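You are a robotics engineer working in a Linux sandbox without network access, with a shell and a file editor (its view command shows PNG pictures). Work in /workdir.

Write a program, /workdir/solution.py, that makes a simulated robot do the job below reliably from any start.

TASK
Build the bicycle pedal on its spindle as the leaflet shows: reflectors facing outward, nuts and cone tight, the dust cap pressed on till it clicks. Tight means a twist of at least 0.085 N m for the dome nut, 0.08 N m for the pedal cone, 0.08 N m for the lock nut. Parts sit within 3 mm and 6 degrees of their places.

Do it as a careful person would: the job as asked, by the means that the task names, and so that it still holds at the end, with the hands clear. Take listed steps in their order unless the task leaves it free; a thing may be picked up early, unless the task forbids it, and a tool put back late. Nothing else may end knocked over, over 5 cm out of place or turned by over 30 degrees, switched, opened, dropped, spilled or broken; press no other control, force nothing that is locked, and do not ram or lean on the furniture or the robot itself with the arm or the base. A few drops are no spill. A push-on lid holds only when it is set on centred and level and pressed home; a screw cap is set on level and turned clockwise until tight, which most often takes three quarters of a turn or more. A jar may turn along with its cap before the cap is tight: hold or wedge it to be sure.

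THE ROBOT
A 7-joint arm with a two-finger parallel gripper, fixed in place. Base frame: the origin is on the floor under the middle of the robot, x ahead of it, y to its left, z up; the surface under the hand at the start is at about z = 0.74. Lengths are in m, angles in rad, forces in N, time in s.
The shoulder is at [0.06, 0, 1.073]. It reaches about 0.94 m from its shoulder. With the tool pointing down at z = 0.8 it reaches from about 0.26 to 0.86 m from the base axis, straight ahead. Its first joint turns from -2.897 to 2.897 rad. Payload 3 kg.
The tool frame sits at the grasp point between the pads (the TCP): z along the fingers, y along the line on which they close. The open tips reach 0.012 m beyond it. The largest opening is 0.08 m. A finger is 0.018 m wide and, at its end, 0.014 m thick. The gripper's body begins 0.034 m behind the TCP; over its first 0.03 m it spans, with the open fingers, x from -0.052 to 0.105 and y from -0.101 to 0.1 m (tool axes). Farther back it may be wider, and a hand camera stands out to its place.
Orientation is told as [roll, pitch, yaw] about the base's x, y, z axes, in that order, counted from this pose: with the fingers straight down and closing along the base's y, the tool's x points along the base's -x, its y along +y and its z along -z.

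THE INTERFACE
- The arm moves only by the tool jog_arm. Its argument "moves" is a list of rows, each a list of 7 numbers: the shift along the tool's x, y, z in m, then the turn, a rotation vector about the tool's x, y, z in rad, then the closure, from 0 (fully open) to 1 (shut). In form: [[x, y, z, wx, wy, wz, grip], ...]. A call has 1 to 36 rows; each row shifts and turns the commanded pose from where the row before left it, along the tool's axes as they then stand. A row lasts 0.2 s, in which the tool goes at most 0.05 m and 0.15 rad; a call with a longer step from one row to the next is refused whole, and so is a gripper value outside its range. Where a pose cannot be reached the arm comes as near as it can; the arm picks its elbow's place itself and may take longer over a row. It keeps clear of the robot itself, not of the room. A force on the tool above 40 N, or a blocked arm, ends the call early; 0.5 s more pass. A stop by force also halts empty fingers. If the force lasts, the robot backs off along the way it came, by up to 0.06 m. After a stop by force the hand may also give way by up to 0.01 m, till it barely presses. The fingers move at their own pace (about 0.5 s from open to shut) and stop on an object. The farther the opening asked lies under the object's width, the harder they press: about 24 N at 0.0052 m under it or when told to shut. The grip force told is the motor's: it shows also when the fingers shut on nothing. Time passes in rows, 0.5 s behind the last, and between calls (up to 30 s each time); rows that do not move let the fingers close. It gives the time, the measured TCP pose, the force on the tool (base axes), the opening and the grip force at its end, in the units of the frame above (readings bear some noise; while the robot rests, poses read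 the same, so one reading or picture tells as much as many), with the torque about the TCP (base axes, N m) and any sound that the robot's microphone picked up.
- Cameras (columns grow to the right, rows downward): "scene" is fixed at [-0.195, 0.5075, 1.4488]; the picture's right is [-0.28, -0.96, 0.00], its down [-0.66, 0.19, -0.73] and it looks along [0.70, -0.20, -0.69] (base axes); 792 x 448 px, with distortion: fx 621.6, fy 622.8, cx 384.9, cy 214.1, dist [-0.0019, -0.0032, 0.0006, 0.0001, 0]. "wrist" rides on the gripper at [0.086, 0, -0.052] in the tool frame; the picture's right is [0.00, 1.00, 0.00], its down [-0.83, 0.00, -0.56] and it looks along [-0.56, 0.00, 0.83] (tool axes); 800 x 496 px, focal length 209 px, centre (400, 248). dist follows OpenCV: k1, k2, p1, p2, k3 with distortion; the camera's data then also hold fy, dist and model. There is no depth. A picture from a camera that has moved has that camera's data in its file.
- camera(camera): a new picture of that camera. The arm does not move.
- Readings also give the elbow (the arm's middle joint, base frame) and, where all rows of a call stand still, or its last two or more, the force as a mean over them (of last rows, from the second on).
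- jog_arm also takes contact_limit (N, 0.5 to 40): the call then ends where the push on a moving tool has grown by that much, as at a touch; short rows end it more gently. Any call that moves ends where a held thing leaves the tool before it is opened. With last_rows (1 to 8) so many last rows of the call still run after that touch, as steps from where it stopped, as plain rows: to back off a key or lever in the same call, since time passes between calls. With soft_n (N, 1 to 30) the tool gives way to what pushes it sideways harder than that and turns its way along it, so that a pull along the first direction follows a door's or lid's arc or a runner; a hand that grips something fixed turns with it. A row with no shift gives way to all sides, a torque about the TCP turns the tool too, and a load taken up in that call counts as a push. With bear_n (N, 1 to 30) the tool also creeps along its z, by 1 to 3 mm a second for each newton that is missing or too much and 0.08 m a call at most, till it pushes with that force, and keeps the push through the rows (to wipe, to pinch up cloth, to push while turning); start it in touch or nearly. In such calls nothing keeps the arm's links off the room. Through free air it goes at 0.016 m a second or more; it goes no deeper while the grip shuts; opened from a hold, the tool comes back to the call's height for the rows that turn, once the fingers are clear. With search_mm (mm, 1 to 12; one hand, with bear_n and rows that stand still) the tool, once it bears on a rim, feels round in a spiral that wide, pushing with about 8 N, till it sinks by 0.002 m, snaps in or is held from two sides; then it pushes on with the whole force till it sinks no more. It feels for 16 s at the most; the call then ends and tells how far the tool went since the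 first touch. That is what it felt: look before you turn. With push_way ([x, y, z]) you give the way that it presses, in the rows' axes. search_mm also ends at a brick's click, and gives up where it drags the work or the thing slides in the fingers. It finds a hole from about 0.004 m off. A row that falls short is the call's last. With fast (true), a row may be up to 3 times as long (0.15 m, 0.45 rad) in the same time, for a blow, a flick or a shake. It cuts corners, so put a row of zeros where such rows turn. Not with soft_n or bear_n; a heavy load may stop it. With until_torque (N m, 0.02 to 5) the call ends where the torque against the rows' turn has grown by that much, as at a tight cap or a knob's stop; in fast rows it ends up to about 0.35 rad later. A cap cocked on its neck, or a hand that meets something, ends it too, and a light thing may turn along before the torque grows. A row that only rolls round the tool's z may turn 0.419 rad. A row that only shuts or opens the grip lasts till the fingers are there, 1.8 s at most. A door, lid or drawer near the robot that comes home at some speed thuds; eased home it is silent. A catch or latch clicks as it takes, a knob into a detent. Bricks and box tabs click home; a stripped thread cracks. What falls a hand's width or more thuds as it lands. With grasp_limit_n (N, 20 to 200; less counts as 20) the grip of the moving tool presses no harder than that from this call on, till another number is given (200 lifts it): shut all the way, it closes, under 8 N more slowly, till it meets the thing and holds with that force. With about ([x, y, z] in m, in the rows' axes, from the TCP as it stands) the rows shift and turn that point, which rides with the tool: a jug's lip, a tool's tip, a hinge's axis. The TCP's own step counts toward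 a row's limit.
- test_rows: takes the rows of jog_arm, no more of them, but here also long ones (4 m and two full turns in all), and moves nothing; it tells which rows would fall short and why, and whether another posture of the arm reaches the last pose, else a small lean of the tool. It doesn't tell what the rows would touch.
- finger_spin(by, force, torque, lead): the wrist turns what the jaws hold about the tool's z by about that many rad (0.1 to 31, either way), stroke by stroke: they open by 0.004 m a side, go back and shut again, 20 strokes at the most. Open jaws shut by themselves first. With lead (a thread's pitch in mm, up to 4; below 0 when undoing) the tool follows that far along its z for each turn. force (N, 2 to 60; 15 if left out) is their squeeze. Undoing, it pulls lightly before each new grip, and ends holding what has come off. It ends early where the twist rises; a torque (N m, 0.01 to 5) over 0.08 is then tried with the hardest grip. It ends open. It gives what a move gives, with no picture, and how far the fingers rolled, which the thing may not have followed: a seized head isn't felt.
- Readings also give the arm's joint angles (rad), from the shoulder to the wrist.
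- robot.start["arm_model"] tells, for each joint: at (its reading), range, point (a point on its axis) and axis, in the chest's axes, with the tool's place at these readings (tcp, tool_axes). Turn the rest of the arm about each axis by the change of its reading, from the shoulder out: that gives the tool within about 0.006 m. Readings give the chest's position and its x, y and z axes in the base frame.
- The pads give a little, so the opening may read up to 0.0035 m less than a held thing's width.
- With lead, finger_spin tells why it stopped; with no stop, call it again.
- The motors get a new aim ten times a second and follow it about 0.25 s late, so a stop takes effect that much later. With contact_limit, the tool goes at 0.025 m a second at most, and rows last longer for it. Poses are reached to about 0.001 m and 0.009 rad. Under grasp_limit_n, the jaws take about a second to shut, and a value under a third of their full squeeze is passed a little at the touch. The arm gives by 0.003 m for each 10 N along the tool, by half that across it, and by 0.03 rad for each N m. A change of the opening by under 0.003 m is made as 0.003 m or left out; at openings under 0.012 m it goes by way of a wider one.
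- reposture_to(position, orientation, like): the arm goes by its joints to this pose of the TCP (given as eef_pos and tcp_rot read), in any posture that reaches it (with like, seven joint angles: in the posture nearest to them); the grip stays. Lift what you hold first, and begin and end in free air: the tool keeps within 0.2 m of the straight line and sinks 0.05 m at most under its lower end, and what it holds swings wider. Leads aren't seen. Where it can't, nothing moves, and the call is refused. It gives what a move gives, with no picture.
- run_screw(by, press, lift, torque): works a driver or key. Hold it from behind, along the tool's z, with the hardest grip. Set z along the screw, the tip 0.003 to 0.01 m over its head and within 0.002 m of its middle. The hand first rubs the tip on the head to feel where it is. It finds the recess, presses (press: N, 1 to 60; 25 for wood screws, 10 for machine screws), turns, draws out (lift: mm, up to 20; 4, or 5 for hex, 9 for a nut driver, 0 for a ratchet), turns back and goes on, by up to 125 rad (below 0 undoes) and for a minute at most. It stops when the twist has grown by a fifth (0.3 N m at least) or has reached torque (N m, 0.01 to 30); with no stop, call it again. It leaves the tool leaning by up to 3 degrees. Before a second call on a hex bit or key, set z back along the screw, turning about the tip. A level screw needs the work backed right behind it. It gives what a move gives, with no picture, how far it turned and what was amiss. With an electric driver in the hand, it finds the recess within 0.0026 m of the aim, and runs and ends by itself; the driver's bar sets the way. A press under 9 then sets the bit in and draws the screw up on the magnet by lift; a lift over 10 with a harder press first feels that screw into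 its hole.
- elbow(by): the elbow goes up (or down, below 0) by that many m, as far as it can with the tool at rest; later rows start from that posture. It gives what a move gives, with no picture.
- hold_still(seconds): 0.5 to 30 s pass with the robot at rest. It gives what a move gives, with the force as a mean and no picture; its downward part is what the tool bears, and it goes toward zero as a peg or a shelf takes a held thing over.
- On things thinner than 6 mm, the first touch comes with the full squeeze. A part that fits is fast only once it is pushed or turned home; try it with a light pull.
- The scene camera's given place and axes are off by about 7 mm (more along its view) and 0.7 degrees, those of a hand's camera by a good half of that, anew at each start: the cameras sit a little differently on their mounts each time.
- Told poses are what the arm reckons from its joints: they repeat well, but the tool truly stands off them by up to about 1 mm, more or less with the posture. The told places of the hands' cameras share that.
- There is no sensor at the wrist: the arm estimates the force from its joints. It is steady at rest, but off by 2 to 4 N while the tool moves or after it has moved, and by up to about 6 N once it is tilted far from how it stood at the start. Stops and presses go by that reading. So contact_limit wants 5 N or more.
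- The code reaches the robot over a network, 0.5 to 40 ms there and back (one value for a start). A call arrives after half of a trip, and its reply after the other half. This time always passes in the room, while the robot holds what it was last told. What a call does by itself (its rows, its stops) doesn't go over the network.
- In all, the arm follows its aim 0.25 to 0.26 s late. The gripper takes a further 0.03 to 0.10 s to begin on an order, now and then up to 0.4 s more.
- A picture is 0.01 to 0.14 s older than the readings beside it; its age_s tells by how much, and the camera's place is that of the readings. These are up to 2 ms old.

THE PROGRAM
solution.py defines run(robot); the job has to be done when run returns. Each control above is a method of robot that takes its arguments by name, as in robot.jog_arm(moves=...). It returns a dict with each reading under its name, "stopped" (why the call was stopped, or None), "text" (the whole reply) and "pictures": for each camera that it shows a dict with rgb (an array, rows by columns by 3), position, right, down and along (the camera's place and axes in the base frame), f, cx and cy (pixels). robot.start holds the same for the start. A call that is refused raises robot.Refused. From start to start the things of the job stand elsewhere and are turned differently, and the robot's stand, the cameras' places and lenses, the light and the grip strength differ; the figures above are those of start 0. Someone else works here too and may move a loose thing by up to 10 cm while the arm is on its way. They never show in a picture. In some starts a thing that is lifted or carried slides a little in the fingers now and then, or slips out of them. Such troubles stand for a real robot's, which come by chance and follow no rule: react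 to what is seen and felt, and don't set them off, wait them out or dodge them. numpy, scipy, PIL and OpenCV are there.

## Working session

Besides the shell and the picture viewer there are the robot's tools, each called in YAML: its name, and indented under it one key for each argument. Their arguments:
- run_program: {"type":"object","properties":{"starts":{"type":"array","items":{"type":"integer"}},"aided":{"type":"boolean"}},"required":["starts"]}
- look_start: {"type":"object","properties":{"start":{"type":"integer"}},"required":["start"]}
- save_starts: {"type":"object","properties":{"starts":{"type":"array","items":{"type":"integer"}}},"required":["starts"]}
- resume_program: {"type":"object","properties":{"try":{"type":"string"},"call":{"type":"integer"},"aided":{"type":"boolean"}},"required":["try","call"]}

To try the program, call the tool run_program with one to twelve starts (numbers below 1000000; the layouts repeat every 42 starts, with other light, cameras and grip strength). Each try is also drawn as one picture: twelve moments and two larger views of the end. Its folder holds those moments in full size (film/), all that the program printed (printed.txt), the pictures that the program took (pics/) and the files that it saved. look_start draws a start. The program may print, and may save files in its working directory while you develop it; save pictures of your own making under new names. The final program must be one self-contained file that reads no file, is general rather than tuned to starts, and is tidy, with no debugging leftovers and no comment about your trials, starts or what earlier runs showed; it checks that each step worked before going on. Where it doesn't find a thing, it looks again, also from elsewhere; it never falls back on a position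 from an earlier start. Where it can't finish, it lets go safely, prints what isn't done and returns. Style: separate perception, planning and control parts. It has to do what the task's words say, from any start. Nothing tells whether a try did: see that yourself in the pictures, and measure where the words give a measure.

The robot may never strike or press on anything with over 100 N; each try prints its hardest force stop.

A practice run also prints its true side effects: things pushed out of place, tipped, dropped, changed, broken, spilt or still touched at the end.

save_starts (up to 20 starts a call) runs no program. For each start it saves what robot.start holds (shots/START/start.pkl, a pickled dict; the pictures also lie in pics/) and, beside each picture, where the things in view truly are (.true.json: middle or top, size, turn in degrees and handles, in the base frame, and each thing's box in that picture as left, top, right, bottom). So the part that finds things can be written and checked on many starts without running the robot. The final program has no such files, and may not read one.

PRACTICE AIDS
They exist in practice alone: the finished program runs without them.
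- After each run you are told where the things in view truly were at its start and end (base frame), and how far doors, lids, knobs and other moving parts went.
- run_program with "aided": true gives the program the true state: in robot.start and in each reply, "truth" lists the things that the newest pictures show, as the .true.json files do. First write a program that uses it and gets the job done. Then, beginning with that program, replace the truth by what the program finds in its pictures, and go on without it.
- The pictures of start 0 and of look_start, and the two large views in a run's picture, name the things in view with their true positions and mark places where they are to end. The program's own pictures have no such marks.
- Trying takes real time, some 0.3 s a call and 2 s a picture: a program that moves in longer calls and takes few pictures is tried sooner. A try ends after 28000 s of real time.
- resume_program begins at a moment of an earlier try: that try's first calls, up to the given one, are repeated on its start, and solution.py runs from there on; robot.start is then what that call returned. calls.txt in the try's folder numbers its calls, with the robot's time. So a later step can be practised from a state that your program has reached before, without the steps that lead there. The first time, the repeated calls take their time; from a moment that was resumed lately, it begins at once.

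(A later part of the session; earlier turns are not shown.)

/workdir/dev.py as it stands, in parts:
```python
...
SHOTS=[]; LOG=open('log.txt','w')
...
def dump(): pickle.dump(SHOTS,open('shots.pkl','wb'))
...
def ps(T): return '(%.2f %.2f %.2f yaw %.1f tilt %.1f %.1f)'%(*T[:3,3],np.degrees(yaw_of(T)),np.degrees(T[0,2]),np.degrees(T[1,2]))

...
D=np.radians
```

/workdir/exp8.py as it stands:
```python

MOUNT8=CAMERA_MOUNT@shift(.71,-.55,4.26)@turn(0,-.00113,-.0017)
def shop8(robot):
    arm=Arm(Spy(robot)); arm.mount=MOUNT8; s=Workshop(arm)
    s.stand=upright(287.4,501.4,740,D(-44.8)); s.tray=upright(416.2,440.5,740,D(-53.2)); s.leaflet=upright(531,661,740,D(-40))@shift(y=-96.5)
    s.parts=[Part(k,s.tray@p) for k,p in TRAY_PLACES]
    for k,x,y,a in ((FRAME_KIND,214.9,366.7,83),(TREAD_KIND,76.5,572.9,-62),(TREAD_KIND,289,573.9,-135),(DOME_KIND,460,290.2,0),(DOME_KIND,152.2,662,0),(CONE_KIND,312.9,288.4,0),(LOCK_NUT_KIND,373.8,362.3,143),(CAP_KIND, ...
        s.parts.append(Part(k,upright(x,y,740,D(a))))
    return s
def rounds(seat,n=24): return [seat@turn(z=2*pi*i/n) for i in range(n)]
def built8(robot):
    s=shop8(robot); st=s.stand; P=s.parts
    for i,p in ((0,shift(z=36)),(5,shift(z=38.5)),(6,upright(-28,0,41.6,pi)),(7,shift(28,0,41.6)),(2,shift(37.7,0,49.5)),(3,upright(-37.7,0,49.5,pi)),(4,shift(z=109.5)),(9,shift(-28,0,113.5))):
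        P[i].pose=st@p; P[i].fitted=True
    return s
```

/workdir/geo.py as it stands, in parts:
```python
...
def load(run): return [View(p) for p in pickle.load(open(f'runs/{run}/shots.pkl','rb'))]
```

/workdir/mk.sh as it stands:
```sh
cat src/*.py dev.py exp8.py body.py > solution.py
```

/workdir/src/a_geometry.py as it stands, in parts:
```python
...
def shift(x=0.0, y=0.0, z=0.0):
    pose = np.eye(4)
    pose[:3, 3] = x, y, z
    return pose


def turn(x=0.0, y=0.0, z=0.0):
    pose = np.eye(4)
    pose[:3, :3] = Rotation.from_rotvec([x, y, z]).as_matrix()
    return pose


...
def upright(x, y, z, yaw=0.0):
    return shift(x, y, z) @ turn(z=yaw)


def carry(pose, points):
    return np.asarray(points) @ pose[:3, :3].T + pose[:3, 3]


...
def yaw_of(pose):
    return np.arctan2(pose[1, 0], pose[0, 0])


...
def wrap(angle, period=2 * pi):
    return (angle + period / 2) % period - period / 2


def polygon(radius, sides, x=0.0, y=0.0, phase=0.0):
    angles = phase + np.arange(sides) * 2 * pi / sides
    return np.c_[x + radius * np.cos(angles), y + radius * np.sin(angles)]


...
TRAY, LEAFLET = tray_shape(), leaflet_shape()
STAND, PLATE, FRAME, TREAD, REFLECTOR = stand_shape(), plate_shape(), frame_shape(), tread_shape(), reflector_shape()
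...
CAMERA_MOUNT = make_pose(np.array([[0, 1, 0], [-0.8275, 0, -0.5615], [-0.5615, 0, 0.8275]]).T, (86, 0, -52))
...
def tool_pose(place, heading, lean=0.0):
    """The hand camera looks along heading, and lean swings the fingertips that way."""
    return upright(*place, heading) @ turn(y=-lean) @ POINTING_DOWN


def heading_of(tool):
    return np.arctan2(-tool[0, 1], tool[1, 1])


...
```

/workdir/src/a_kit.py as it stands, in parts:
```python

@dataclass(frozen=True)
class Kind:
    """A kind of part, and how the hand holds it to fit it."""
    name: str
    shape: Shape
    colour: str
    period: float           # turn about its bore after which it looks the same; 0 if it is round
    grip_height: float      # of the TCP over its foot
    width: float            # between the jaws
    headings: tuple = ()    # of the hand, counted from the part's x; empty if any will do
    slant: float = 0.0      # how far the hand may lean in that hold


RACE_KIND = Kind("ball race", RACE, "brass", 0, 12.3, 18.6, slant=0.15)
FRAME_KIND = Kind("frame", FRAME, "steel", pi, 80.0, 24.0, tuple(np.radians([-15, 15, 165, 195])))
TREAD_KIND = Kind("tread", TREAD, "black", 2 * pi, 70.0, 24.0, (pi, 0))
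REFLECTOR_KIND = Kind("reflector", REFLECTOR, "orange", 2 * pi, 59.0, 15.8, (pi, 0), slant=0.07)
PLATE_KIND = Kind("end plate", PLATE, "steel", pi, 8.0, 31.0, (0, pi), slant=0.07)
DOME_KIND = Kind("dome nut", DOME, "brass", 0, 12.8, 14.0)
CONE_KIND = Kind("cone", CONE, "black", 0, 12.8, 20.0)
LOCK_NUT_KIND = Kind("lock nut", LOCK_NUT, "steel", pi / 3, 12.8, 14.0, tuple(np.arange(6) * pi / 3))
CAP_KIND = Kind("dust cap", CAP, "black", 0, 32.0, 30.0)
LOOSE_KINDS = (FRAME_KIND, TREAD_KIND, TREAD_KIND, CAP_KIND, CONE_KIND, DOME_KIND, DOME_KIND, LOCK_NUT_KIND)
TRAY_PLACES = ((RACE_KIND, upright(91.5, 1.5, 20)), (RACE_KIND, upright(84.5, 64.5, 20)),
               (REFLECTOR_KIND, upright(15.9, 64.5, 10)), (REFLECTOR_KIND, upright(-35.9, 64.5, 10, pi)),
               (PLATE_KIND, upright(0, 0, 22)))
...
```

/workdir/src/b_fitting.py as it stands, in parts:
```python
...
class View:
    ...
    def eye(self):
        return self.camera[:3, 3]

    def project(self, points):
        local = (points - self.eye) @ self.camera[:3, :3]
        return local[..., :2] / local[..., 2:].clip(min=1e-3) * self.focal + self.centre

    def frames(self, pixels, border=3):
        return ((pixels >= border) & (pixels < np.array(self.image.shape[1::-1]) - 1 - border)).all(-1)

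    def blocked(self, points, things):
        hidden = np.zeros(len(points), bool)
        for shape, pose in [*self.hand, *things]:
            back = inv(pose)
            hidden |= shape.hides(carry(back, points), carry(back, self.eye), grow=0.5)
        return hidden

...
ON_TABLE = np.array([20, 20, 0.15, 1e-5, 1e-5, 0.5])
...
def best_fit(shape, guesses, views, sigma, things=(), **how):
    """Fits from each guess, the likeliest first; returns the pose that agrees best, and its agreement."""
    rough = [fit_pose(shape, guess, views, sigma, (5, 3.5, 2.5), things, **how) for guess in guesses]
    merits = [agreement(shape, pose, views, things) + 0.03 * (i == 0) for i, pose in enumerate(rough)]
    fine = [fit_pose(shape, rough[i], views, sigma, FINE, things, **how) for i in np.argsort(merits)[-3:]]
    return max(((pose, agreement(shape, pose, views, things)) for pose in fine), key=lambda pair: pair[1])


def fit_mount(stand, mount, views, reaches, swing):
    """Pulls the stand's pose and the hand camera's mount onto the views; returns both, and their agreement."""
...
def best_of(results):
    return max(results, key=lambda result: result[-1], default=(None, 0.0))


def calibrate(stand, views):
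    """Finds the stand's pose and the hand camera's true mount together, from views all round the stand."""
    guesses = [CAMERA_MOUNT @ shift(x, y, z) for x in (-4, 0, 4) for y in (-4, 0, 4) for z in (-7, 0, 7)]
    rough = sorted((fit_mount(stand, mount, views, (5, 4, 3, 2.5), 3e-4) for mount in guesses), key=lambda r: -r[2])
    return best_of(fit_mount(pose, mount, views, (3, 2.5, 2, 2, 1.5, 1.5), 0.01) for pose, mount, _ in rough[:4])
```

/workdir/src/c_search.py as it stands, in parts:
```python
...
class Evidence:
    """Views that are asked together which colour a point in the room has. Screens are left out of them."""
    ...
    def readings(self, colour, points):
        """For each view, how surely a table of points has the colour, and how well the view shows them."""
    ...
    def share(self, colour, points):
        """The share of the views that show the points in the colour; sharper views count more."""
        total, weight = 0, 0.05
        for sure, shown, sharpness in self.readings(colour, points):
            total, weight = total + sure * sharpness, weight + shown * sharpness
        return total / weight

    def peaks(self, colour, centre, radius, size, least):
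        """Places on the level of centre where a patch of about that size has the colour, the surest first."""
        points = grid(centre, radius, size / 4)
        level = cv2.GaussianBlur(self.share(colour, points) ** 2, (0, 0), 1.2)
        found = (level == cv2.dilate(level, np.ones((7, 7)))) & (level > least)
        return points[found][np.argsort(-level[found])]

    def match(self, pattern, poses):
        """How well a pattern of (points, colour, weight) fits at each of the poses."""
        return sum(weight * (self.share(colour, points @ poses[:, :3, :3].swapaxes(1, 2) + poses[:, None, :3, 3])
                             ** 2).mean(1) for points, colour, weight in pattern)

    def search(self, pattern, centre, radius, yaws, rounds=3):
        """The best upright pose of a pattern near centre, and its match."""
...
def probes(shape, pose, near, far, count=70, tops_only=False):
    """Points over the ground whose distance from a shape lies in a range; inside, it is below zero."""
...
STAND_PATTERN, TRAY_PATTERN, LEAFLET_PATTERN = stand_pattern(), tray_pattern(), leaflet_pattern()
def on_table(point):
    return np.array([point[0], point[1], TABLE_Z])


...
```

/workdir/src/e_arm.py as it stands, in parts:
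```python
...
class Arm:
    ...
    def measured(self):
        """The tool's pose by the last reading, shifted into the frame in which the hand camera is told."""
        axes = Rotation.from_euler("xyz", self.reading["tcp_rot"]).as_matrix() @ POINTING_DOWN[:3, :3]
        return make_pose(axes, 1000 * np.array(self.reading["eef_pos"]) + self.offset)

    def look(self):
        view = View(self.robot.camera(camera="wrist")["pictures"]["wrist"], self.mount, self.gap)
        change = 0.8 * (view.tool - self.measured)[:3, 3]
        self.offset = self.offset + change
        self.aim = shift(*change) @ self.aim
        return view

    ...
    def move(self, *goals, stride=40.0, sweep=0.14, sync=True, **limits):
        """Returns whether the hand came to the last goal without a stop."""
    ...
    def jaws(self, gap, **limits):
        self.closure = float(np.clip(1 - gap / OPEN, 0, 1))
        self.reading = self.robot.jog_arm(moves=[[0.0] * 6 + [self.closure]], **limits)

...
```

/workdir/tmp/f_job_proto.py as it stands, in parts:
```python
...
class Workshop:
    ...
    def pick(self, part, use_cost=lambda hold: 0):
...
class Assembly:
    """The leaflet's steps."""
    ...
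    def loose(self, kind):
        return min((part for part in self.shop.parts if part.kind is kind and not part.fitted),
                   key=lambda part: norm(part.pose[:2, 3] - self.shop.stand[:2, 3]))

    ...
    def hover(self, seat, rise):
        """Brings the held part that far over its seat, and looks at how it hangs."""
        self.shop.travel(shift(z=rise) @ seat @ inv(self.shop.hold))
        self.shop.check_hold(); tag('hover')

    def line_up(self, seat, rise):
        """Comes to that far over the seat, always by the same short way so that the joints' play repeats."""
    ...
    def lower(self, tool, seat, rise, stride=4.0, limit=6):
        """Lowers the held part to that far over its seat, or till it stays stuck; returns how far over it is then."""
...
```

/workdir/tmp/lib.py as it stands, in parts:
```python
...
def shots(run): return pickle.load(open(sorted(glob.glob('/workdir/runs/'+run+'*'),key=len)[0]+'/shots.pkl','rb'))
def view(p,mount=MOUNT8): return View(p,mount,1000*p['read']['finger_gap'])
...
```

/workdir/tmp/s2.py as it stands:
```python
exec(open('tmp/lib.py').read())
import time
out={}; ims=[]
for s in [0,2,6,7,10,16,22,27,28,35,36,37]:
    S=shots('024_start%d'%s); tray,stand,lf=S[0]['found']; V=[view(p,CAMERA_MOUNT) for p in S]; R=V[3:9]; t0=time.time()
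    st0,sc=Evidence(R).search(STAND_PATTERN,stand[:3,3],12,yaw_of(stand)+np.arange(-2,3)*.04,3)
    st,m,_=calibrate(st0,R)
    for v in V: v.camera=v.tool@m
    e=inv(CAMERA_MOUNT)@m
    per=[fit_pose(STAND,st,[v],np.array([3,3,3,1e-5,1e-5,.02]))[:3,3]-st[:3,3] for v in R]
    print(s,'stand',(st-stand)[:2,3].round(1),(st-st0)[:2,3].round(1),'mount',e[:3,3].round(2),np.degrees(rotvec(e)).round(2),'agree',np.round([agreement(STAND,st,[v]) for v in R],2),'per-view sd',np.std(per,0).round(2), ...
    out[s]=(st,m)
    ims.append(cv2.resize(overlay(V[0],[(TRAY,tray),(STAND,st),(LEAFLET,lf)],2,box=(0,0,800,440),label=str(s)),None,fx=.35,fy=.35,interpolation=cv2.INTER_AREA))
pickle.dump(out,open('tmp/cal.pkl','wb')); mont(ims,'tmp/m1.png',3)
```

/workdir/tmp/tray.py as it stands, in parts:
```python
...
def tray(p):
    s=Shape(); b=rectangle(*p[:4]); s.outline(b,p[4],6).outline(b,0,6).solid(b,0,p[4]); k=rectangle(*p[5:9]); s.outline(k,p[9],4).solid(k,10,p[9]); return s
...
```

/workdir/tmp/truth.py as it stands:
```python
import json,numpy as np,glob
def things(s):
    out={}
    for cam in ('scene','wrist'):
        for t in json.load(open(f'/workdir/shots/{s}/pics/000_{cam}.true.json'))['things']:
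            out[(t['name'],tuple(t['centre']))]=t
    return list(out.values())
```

```bash
cd /workdir && python3 - <<'E'
s=open('src/b_fitting.py').read()
s=s[:s.index('def calibrate(')]+'''def calibrate(stand, near, far):
    """Finds the stand's pose and the hand camera's true mount together, from views round the stand and from afar."""
    guesses = [CAMERA_MOUNT @ shift(x, y, z) for x in (-4, 0, 4) for y in (-4, 0, 4) for z in (-7, 0, 7)]
    rough = sorted((fit_mount(stand, mount, near, (5, 4, 3, 2.5), 3e-4) for mount in guesses), key=lambda r: -r[2])
    stand, mount, _ = best_of(fit_mount(*result[:2], near, (3, 2.5, 2, 1.5), 0.002) for result in rough[:4])
    return fit_mount(stand, mount, near + far, (2.5, 2, 2, 1.5, 1.5, 1.5), 0.01)
'''
open('src/b_fitting.py','w').write(s)
s=open('tmp/s2.py').read()
s=s.replace("calibrate(st0,R)","calibrate(st0,R,V[:3]+V[9:])").replace("for v in R],2)","for v in V],2)")
open('tmp/s2.py','w').write(s)
E
python3 tmp/s2.py | cut -c1-170
cat >> src/c_search.py <<'E'


@lru_cache
def part_pattern(kind, rest):
    """The part's own colour inside it and none just outside. Upright steel faces only mirror the table."""
    pose = kind.rests[rest]
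    inside = probes(kind.shape, pose, -99, -0.8, 400, tops_only=kind.colour == "steel")
    inside = inside[norm(carry(inv(pose), inside)[:, :2], axis=1) > kind.bore][:70]
    return [(inside, kind.colour, 1.0), (probes(kind.shape, pose, 2, 5), kind.colour, -1.0)]


def search_part(evidence, kind, rest, seed):
    """The best pose near a seed for a part that rests in a given way, and its match."""
    period = kind.period if rest == 0 else 2 * pi
    yaws = np.arange(0, min(period, pi) - 0.01, pi / 12) if period else [0]
    footprint = norm(carry(kind.rests[rest], kind.shape.skeleton)[:, :2], axis=1).max()
    pose, score = evidence.search(part_pattern(kind, rest), seed, 0.8 * footprint, yaws, 4)
    return pose @ kind.rests[rest], score
E
python3 - <<'E'
s=open('/workdir/src/a_kit.py').read()
s=s.replace("@dataclass(frozen=True)","@dataclass(frozen=True, eq=False)")
s=s.replace('''lean in that hold
''','''lean in that hold
    bore: float = 0.0
    rests: tuple = (np.eye(4),)
''')
s=s.replace('"brass", 0, 12.3, 18.6, slant=0.15)','"pale brass", 0, 12.3, 18.6, slant=0.15, bore=5)').replace("165, 195])))","165, 195])), bore=10)").replace("(0, pi), slant=0.07)","(0, pi), slant=0.07, bore=13)").replace("* pi / 3))","* pi / 3), bore=4.8)")
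open('/workdir/src/a_kit.py','w').write(s)
E
cat > tmp/s3.py <<'E'
exec(open('tmp/lib.py').read())
import time
cal=pickle.load(open('tmp/cal.pkl','rb'))
NAME={'pedal frame':FRAME_KIND,'rubber tread':TREAD_KIND,'dome nut':DOME_KIND,'pedal cone':CONE_KIND,'lock nut':LOCK_NUT_KIND,'dust cap':CAP_KIND}
for s in cal:
    S=shots('024_start%d'%s); tray,_,lf=S[0]['found']; st,m=cal[s]; V=[view(p,m) for p in S]; t0=time.time()
    E=Evidence(V); tray=E.search(TRAY_PATTERN,tray[:3,3],12,yaw_of(tray)+np.arange(-2,3)*.04,3)[0]; lf=E.search(LEAFLET_PATTERN,lf[:3,3],15,yaw_of(lf)+np.arange(-2,3)*.03,3)[0]
    E=Evidence(V,[(STAND,st),(LEAFLET,lf),(TRAY,tray)]+[(k.shape,tray@p) for k,p in TRAY_PLACES])
    T=[(NAME[t['name']],1000*np.array(t['centre'])) for t in things(s) if t['name'] in NAME]
    good={}; bad={}; n=0
    for col in('black','brass','steel'):
        seeds=E.peaks(col,st[:3,3]+[0,0,6],520,12,.12)
        ring=np.c_[polygon(32,16),np.zeros(16)]
        around=E.share('table',np.array([on_table(p) for p in seeds])[:,None]+ring).mean(1); seeds=seeds[around>.3]; n+=len(seeds)
        for seed in seeds:
            for k in set(LOOSE_KINDS):
                if k.colour==col:
                    P,sc=search_part(E,k,0,on_table(seed))
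                    hit=[i for i,(kk,c) in enumerate(T) if kk is k and norm(c[:2]-P[:2,3])<6]
                    if hit: good[hit[0]]=max(good.get(hit[0],(0,0)),(sc,norm(T[hit[0]][1][:2]-P[:2,3])))
                    elif min(norm(c[:2]-P[:2,3]) for _,c in T)>35: bad[k.name]=max(bad.get(k.name,0),sc)
                    else: bad['~'+k.name]=max(bad.get('~'+k.name,0),sc)
    print(s,n,'%.0fs'%(time.time()-t0),' '.join('%s %.2f/%.0f'%(k.name[:4],*good.get(i,(0,0))) for i,(k,c) in enumerate(T)),'| bad',' '.join('%s %.2f'%(k[:5],v) for k,v in sorted(bad.items()) if v>.2))
E
python3 tmp/s3.py
```

```text
0 stand [7.1 1.6] [-0.9  1.6] mount [-2.15  2.37  7.25] [ 0.02 -0.15  0.03] agree [0.69 0.71 0.6  0.68 0.67 0.67 0.67 0.71 0.67 0.59] per-view sd [0.17 0.17 0.24] 3.8s
2 stand [-3.4 -2.9] [-1.4  0.1] mount [ 2.61 -3.27 -1.52] [ 0.28 -0.13 -0.08] agree [0.66 0.69 0.7  0.64 0.67 0.68 0.61 0.65 0.64 0.6 ] per-view sd [0.13 0.13 0.33] 4.1s
6 stand [5.  3.5] [-2.   0.5] mount [ 4.98 -2.71  0.77] [-0.34  0.21 -0.32] agree [0.63 0.69 0.33 0.64 0.66 0.65 0.6  0.63 0.64 0.67] per-view sd [0.21 0.11 0.18] 4.1s
7 stand [ 4.2 -0.4] [ 2.2 -0.4] mount [-3.01 -1.7  -3.2 ] [-0.36 -0.13 -0.08] agree [0.7  0.65 0.64 0.58 0.66 0.63 0.57 0.63 0.61 0.55] per-view sd [0.19 0.18 0.24] 4.0s
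10 stand [ 1.  -0.5] [1.  0.5] mount [-2.64 -0.45 -2.76] [-0.09  0.24 -0.07] agree [0.73 0.74 0.65 0.67 0.68 0.65 0.66 0.72 0.69 0.75] per-view sd [0.17 0.15 0.27] 3.8s
16 stand [ 5.2 -5.1] [ 6.2 -1.1] mount [ -4.58   0.78 -11.3 ] [-0.04 -0.12 -0.23] agree [0.68 0.67 0.6  0.7  0.67 0.64 0.63 0.69 0.65 0.66] per-view sd [0.16 0.19 0.2 ] 3
22 stand [ 1.2 -5.1] [ 1.2 -1.1] mount [-3.37  0.5  -3.  ] [-0.3  -0.04  0.2 ] agree [0.69 0.72 0.73 0.67 0.64 0.66 0.66 0.61 0.67 0.66] per-view sd [0.16 0.09 0.28] 3.7s
27 stand [6.1 3.3] [0.1 0.3] mount [-1.6   1.05 -2.99] [-0.06  0.12 -0.59] agree [0.68 0.66 0.56 0.66 0.63 0.63 0.57 0.61 0.58 0.7 ] per-view sd [0.08 0.11 0.39] 3.8s
28 stand [3.3 4.2] [3.3 2.2] mount [ 1.33  6.3  -2.99] [ 0.35  0.26 -0.22] agree [0.69 0.72 0.68 0.68 0.65 0.68 0.68 0.66 0.64 0.66] per-view sd [0.17 0.12 0.22] 3.8s
35 stand [0.3 1.9] [0.3 0.9] mount [ 0.27  2.44 -1.3 ] [0.2  0.12 0.03] agree [0.7  0.66 0.34 0.66 0.64 0.63 0.57 0.64 0.63 0.65] per-view sd [0.2  0.28 0.26] 3.9s
36 stand [ 0.9 -0.9] [-0.1 -0.9] mount [-1.07  0.16 -4.42] [-0.09  0.06 -0.12] agree [0.75 0.77 0.7  0.72 0.74 0.68 0.69 0.67 0.7  0.74] per-view sd [0.11 0.14 0.25] 4.0s
37 stand [ 4.2 -2.5] [0.2 0.5] mount [-1.97 -0.76  1.18] [ 0.23 -0.51  0.03] agree [0.73 0.75 0.7  0.67 0.77 0.74 0.73 0.72 0.68 0.73] per-view sd [0.22 0.24 0.26] 3.8s
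0 35 2s fram 0.34/0 trea 0.58/1 trea 0.66/1 dome 0.85/1 dome 0.68/1 cone 0.47/3 lock 0.88/1 dust 0.57/1 | bad cone 0.42 frame 0.78 lock  0.41 tread 0.24 ~cone 0.38 ~dust 0.44 ~trea 0.49
2 37 1s fram 0.68/2 trea 0.67/2 trea 0.69/1 dome 0.84/1 dome 0.74/3 cone 0.34/1 lock 0.84/2 dust 0.64/3 | bad cone 0.41 dust  0.22 frame 0.58 lock  0.51 ~cone 0.38 ~dust 0.47 ~lock 0.36 ~trea 0.49
6 34 1s fram 0.50/1 trea 0.62/1 trea 0.63/2 dome 0.77/1 dome 0.83/0 cone 0.31/4 lock 0.80/1 dust 0.50/4 | bad cone 0.47 dust  0.26 frame 0.53 lock  0.45 tread 0.20 ~cone 0.39 ~dust 0.50 ~lock 0.39 ~trea 0.47
7 37 1s fram 0.55/1 trea 0.61/2 trea 0.62/1 dome 0.62/0 dome 0.83/1 cone 0.64/1 lock 0.79/1 dust 0.61/2 | bad cone 0.38 dust  0.37 frame 0.62 lock  0.41 tread 0.24 ~cone 0.38 ~dust 0.45 ~lock 0.24 ~trea 0.45
10 58 2s fram 0.62/1 trea 0.57/1 trea 0.62/1 dome 0.81/1 dome 0.84/1 cone 0.41/2 lock 0.77/1 dust 0.67/1 | bad cone 0.50 dust  0.30 frame 0.69 lock  0.64 tread 0.26 ~cone 0.39 ~dust 0.39 ~lock 0.42 ~trea 0.52
16 45 2s fram 0.42/2 trea 0.60/1 trea 0.66/5 dome 0.83/1 dome 0.72/1 cone 0.39/1 lock 0.87/0 dust 0.61/2 | bad cone 0.34 dust  0.34 frame 0.55 lock  0.57 tread 0.24 ~cone 0.41 ~dust 0.39 ~lock 0.35 ~trea 0.49
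22 34 1s fram 0.61/2 trea 0.61/2 trea 0.63/1 dome 0.84/1 dome 0.81/0 cone 0.60/1 lock 0.81/1 dust 0.56/0 | bad cone 0.46 dust  0.32 frame 0.53 lock  0.57 tread 0.31 ~cone 0.37 ~dust 0.43 ~lock 0.66 ~trea 0.50
27 39 1s fram 0.55/2 trea 0.63/1 trea 0.63/3 dome 0.83/1 dome 0.85/2 cone 0.54/2 lock 0.79/1 dust 0.55/1 | bad cone 0.43 dust  0.27 frame 0.54 lock  0.48 tread 0.22 ~cone 0.43 ~dust 0.41 ~lock 0.39 ~trea 0.43
28 42 1s fram 0.41/1 trea 0.58/1 trea 0.58/2 dome 0.83/1 dome 0.83/1 cone 0.48/2 lock 0.86/1 dust 0.60/2 | bad cone 0.48 dust  0.25 frame 0.76 lock  0.53 tread 0.27 ~cone 0.39 ~dust 0.44 ~lock 0.30 ~trea 0.43
35 60 2s fram 0.47/2 trea 0.65/4 trea 0.00/0 dome 0.81/1 dome 0.83/1 cone 0.28/3 lock 0.86/2 dust 0.63/2 | bad cone 0.49 dust  0.28 frame 0.68 lock  0.53 tread 0.20 ~cone 0.33 ~dust 0.43 ~trea 0.68
36 42 2s fram 0.58/1 trea 0.64/2 trea 0.65/2 dome 0.75/2 dome 0.80/1 cone 0.48/1 lock 0.83/1 dust 0.64/2 | bad cone 0.42 dust  0.24 frame 0.68 lock  0.58 tread 0.29 ~cone 0.41 ~dust 0.44 ~trea 0.52
37 42 2s fram 0.37/4 trea 0.58/2 trea 0.63/2 dome 0.76/0 dome 0.80/0 cone 0.59/1 lock 0.64/0 dust 0.58/2 | bad cone 0.43 dust  0.21 frame 0.63 lock  0.51 tread 0.25 ~cone 0.42 ~dust 0.50 ~trea 0.46
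```

```bash
cd /workdir && python3 - <<'E'
s=open('src/c_search.py').read()
s=s.replace('''    def peaks(''','''    def ever(self, colour, points):
        """How surely any one view shows the points in the colour."""
        return np.max([sure * (sharpness > 0.3) for sure, _, sharpness in self.readings(colour, points)], axis=0)

    def peaks(''')
s=s.replace('''    "blue":''','''    "dark steel": [((-0.25, 0.15), (-0.07, 0.25), (-1, 0.42)), ((-0.11, 0.08), (-0.08, 0.11), (-1, 1.1))],
    "blue":''')
s+='''

@lru_cache
def surroundings(kind, rest):
    """Points on the ground a little outside a resting part's footprint."""
    footprint = cv2.convexHull(carry(kind.rests[rest], kind.shape.skeleton)[:, :2].astype(np.float32))[:, 0]
    ways = polygon(1, 32)
    return np.c_[footprint[(ways @ footprint.T).argmax(1)] + 9 * ways, np.zeros(32)]
'''
open('src/c_search.py','w').write(s)
s=open('src/a_kit.py').read()
s=s.replace('CONE, "black"','CONE, "dark steel"')
open('src/a_kit.py','w').write(s)
s=open('tmp/s3.py').read()
s=s.replace("('black','brass','steel')","('black','dark steel','brass','steel')")
s=s.replace("                    hit=[","""                    if sc<.2: continue
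                    free=E.ever('table',carry(P,surroundings(k,0))[None]).mean()
                    if free<.7: continue
                    W=sorted([v for v in V if v.frames(v.project(P[:3,3]),10) and not v.blocked(carry(P,[k.shape.middle]),[(STAND,st),(LEAFLET,lf)])[0]],key=lambda v:norm(v.eye-P[:3,3]))[:4]
                    P,ag=best_fit(k.shape,[P]+[P@turn(z=pi/2*j)@shift(x=-1.5) for j in(1,2,3) if k is TREAD_KIND],W,ON_TABLE*[1,1,1,1,1,1 if k.period else 1e-4])
                    sc=(round(sc+ag,2),round(sc,2),round(ag,2),round(float(free),2))
                    hit=[""")
s=s.replace("good.get(hit[0],(0,0))","good.get(hit[0],((0,),0))").replace("bad.get(k.name,0)","bad.get(k.name,(0,))").replace("bad.get('~'+k.name,0)","bad.get('~'+k.name,(0,))")
s=s[:s.index("    print(s,n")]+"""    f=lambda x:'/'.join('%.0f'%(100*y) for y in x[1:])
    print(s,'%.0fs'%(time.time()-t0),' '.join('%s %s'%(k.name[:4],f(good.get(i,((0,),0))[0])) for i,(k,c) in enumerate(T)),'| bad',' '.join('%s %s'%(k[:5],f(v)) for k,v in sorted(bad.items()) if v[0]>.6))
"""
open('tmp/s3.py','w').write(s)
E
python3 tmp/s3.py
```

```text
0 3s fram 34/73/100 trea  trea 66/76/100 dome 85/70/100 dome 68/80/96 cone 62/84/100 lock 88/86/100 dust 57/65/72 | bad lock  40/34/100 ~cone 24/37/100 ~dust 44/35/72
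2 3s fram 68/69/100 trea 67/77/100 trea 69/74/75 dome 84/73/100 dome 74/75/100 cone 60/73/100 lock 84/80/100 dust 64/61/100 | bad lock  41/30/87 ~cone 38/26/90 ~dust 47/28/74 ~lock 36/31/82 ~trea 49/24/100
6 3s fram 50/62/100 trea 62/75/100 trea 63/64/100 dome 77/69/76 dome 83/72/100 cone 59/70/84 lock 80/73/100 dust 50/66/100 | bad lock  45/28/75 ~dust 46/39/100 ~trea 47/16/100
7 3s fram 55/64/100 trea 61/40/100 trea 62/68/100 dome 62/66/100 dome 83/72/100 cone 71/71/100 lock 79/79/100 dust 61/64/100 | bad lock  41/26/73 ~cone 26/41/100 ~dust 45/30/100
10 4s fram 62/72/100 trea 57/43/100 trea 62/79/100 dome 81/79/100 dome 84/78/100 cone 68/81/100 lock 77/75/100 dust 67/67/76 | bad lock  64/35/71 ~cone 38/35/74 ~dust 39/37/100 ~lock 42/26/76 ~trea 52/18/75
16 3s fram 42/69/100 trea 60/29/97 trea 66/75/100 dome 83/73/100 dome 72/72/100 cone 63/78/100 lock  dust 61/64/100 | bad lock  57/26/87 ~cone 40/20/97 ~dust 39/28/97 ~trea 49/18/100
22 3s fram 61/73/100 trea 61/77/100 trea 63/76/100 dome 84/73/100 dome 81/77/100 cone 71/78/100 lock 81/77/100 dust 56/63/100 | bad lock  57/25/72 ~cone 35/31/74 ~dust 38/42/97 ~lock 66/30/95 ~trea 50/14/100
27 3s fram 55/71/100 trea 63/66/100 trea 63/71/100 dome 83/61/100 dome 85/68/100 cone 63/66/100 lock 79/68/100 dust 55/61/100 | bad lock  48/31/79 ~cone 24/43/100 ~dust 39/36/100 ~lock 38/29/75 ~trea 43/21/100
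28 3s fram 41/69/100 trea 58/75/100 trea 58/72/100 dome 83/73/100 dome 83/62/100 cone 67/77/100 lock 86/83/100 dust 60/65/100 | bad lock  53/30/77 ~cone 36/26/78 ~dust 44/35/100 ~lock 30/32/97 ~trea 43/18/100
35 3s fram 47/68/100 trea 65/50/100 trea 68/70/100 dome 81/72/100 dome 83/73/100 cone 54/76/100 lock 86/82/79 dust 63/64/100 | bad lock  53/28/70 ~cone 26/37/72 ~dust 43/37/92
36 3s fram 58/76/100 trea 64/82/100 trea 65/81/100 dome 75/77/100 dome 80/72/100 cone 69/84/100 lock 83/83/100 dust 64/72/100 | bad tread 29/46/72 ~cone 37/32/71 ~dust 44/39/100 ~trea 52/19/90
37 3s fram 37/73/100 trea 58/87/100 trea 63/82/100 dome 76/76/100 dome 80/70/91 cone 75/84/100 lock 64/81/100 dust 58/68/100 | bad lock  51/36/81 ~cone 26/45/100 ~dust 50/39/100 ~trea 46/17/100
```

```bash
cd /workdir
cat > body.py <<'E'
def run(robot):
    s=built8(robot); A=Assembly(s); a=s.arm; st=s.stand
    def true(name,near):
        a.look(); T=SHOTS[-1]['truth']
        c=[t for t in T if t['name']==name]
        t=min(c,key=lambda t:norm(1000*np.array(t['centre'][:2])-near[:2])) if c else None
        return t and (t['foot_top_z'][0],t['yaw'])
    def rows(r,**kw):
        a.reading=a.robot.jog_arm(moves=r,**kw); return a.reading
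    z=[0.]*5
    try:
        for i,p in ((1,shift(z=117.8)),(10,shift(z=123))): s.parts[i].pose=st@p; s.parts[i].fitted=True
        a.look()
        part=A.loose(LOCK_NUT_KIND); s.pick(part); H=s.hold
        h=heading_of(inv(s.hold)); seat=upright(*st[:2,3],740+133,D(135+30)-h); c=seat[:3,3]
        A.hover(seat,22); tool=A.line_up(seat,12.5); A.lower(tool,seat,0,1,5); print('lock foot',ps(inv(st)@a.measured@s.hold))
        rows([z+[0,1.]]*3,bear_n=6,search_mm=4); a.aim=a.measured; print('lock foot',ps(inv(st)@a.measured@s.hold)); s.held=None
        go=1-22/80
        r=rows([z+[.419,1.]]*5+[z+[0,1.],z+[0,go]]); a.closure=go; a.aim=a.measured
        end=tool_pose((*st[:2,3],740+134.2+12),D(135+30-120)); a.move(end)
        n=0
        for i in range(24):
            t=a.reading['time']
            r=rows([z+[0,go]]+[z+[-.419,go]]*5+[z+[0,go],z+[0,1.]]+[z+[.419,1.]]*5,until_torque=.12)
            print(i,'%.1f'%(r['time']-t),'%.0f'%np.degrees(wrap(heading_of(a.measured)-heading_of(end))),'%.1f'%a.gap,r['moment'][2],(r['stopped'] or '')[:170 if n==0 else 12],r.get('heard'),true('lock nut',c))
            if r['stopped']:
                n+=1; a.aim=a.measured; a.jaws(22); a.move(end)
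                if n>5: break
        a.jaws(22); a.move(end)
        for i in range(3):
            r=rows([z+[0,go]]+[z+[-.419,go]]*5+[z+[0,go],z+[0,1.]]+[z+[.2095,1.]]*10)
            print('free',r['stopped'],r.get('heard'),r['moment'][2],'%.1f'%a.gap,true('lock nut',c),true('pedal cone',c))
        for i in range(8):
            r=rows([z+[.1,1.]]+[z+[0,1.]]*2); print('step',r['moment'][2],'%.1f'%a.gap,r.get('heard'),true('lock nut',c))
    finally: dump()
E
sh mk.sh
```

```text
(no output)
```

resume_program:
  try: "021_start8"
  call: 329
  aided: true

```text
start 8: the program ran to its end; ended at 954 s after 84 calls; force stops 0; side effects: pedal cone is still touched; pedal lock is still touched; picture: runs/025_start8/film.png
truly, at the start (base frame, m): pedal ball race middle [0.473, 0.367, 0.762], turned -53.0 degrees; pedal ball race middle [0.519, 0.41, 0.762], turned -53.0 degrees; pedal frame middle [0.216, 0.366, 0.782], turned 83.0 degrees; rubber tread middle [0.078, 0.571, 0.774], turned -62.0 degrees; pedal reflector middle [0.448, 0.506, 0.779], turned 127.0 degrees; rubber tread middle [0.289, 0.572, 0.774], turned -135.0 degrees; pedal reflector middle [0.477, 0.466, 0.779], turned -53.0 degrees; end plate middle [0.416, 0.439, 0.764], turned -53.0 degrees; dome nut middle [0.154, 0.66, 0.747], turned 131.0 degrees; dome nut middle [0.46, 0.289, 0.747], turned 20.0 degrees; pedal cone middle [0.313, 0.287, 0.745], turned -141.0 degrees; lock nut middle [0.374, 0.361, 0.744], turned 143.0 degrees; dust cap middle [0.175, 0.601, 0.757], turned -64.0 degrees; pedal parts board middle [0.458, 0.433, 0.753], turned -53.0 degrees; pedal leaflet middle [0.531, 0.661, 0.873], turned -40.0 degrees
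truly, at the end (base frame, m): pedal ball race middle [0.289, 0.5, 0.86], turned -36.0 degrees; pedal frame middle [0.289, 0.501, 0.821], turned 135.0 degrees; rubber tread middle [0.267, 0.522, 0.816], turned 136.0 degrees; pedal reflector middle [0.315, 0.472, 0.819], turned -46.0 degrees; rubber tread middle [0.309, 0.479, 0.816], turned -46.0 degrees; pedal reflector middle [0.26, 0.528, 0.819], turned 136.0 degrees; end plate middle [0.289, 0.5, 0.852], turned -45.0 degrees; dome nut middle [0.269, 0.52, 0.861], turned 173.0 degrees; dome nut middle [0.46, 0.289, 0.747], turned 20.0 degrees; pedal cone middle [0.289, 0.501, 0.868], turned -179.0 degrees; lock nut middle [0.289, 0.501, 0.88], turned -61.0 degrees; dust cap middle [0.175, 0.601, 0.757], turned -64.0 degrees; pedal parts board middle [0.458, 0.433, 0.753], turned -53.0 degrees; pedal leaflet middle [0.531, 0.661, 0.873], turned -40.0 degrees
lock foot (0.52 0.24 140.21 yaw -90.4 tilt 0.0 -0.0)
lock foot (0.45 0.26 140.11 yaw -90.2 tilt -0.0 0.2)
0 1.5 56 21.6 0.1 stopped in row 5: the torque grew by the amount asked; the commanded pose is now the measured one None (0.879, 107.0)
1 1.2 31 21.6 0.08 stopped in r None (0.879, 107.0)
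2 3.9 -0 13.9 0.04  None (0.879, -15.0)
3 3.9 0 13.9 -0.04  None (0.879, -135.0)
4 3.6 103 13.9 0.08 stopped in r None (0.879, -152.0)
5 3.8 -0 13.7 0.16  None (0.878, 106.0)
6 4.3 -0 13.9 -0.06  None (0.878, -15.0)
7 2.2 72 21.8 0.1 stopped in r None (0.878, -15.0)
8 3.6 -0 13.7 0.0  None (0.878, -135.0)
9 4.6 0 13.7 0.03  None (0.877, 105.0)
10 3.7 -0 13.7 0.04  None (0.877, -16.0)
11 3.6 99 13.7 0.07 stopped in r None (0.877, -37.0)
12 1.3 35 21.6 -0.01 stopped in r None (0.877, -37.0)
free None None 0.06 15.1 (0.877, -154.0) (0.863, -179.0)
free None None 0.03 15.1 (0.876, 87.0) (0.863, -179.0)
free None None 0.0 13.7 (0.876, -15.0) (0.863, -179.0)
step 0.07 13.7 None (0.876, -20.0)
step 0.07 13.7 None (0.876, -26.0)
step 0.14 13.7 None (0.876, -32.0)
step 0.08 13.7 None (0.876, -38.0)
step 0.02 13.7 None (0.876, -43.0)
step 0.04 13.7 None (0.876, -49.0)
step 0.02 13.7 None (0.876, -55.0)
step 0.06 13.7 None (0.876, -61.0)
```

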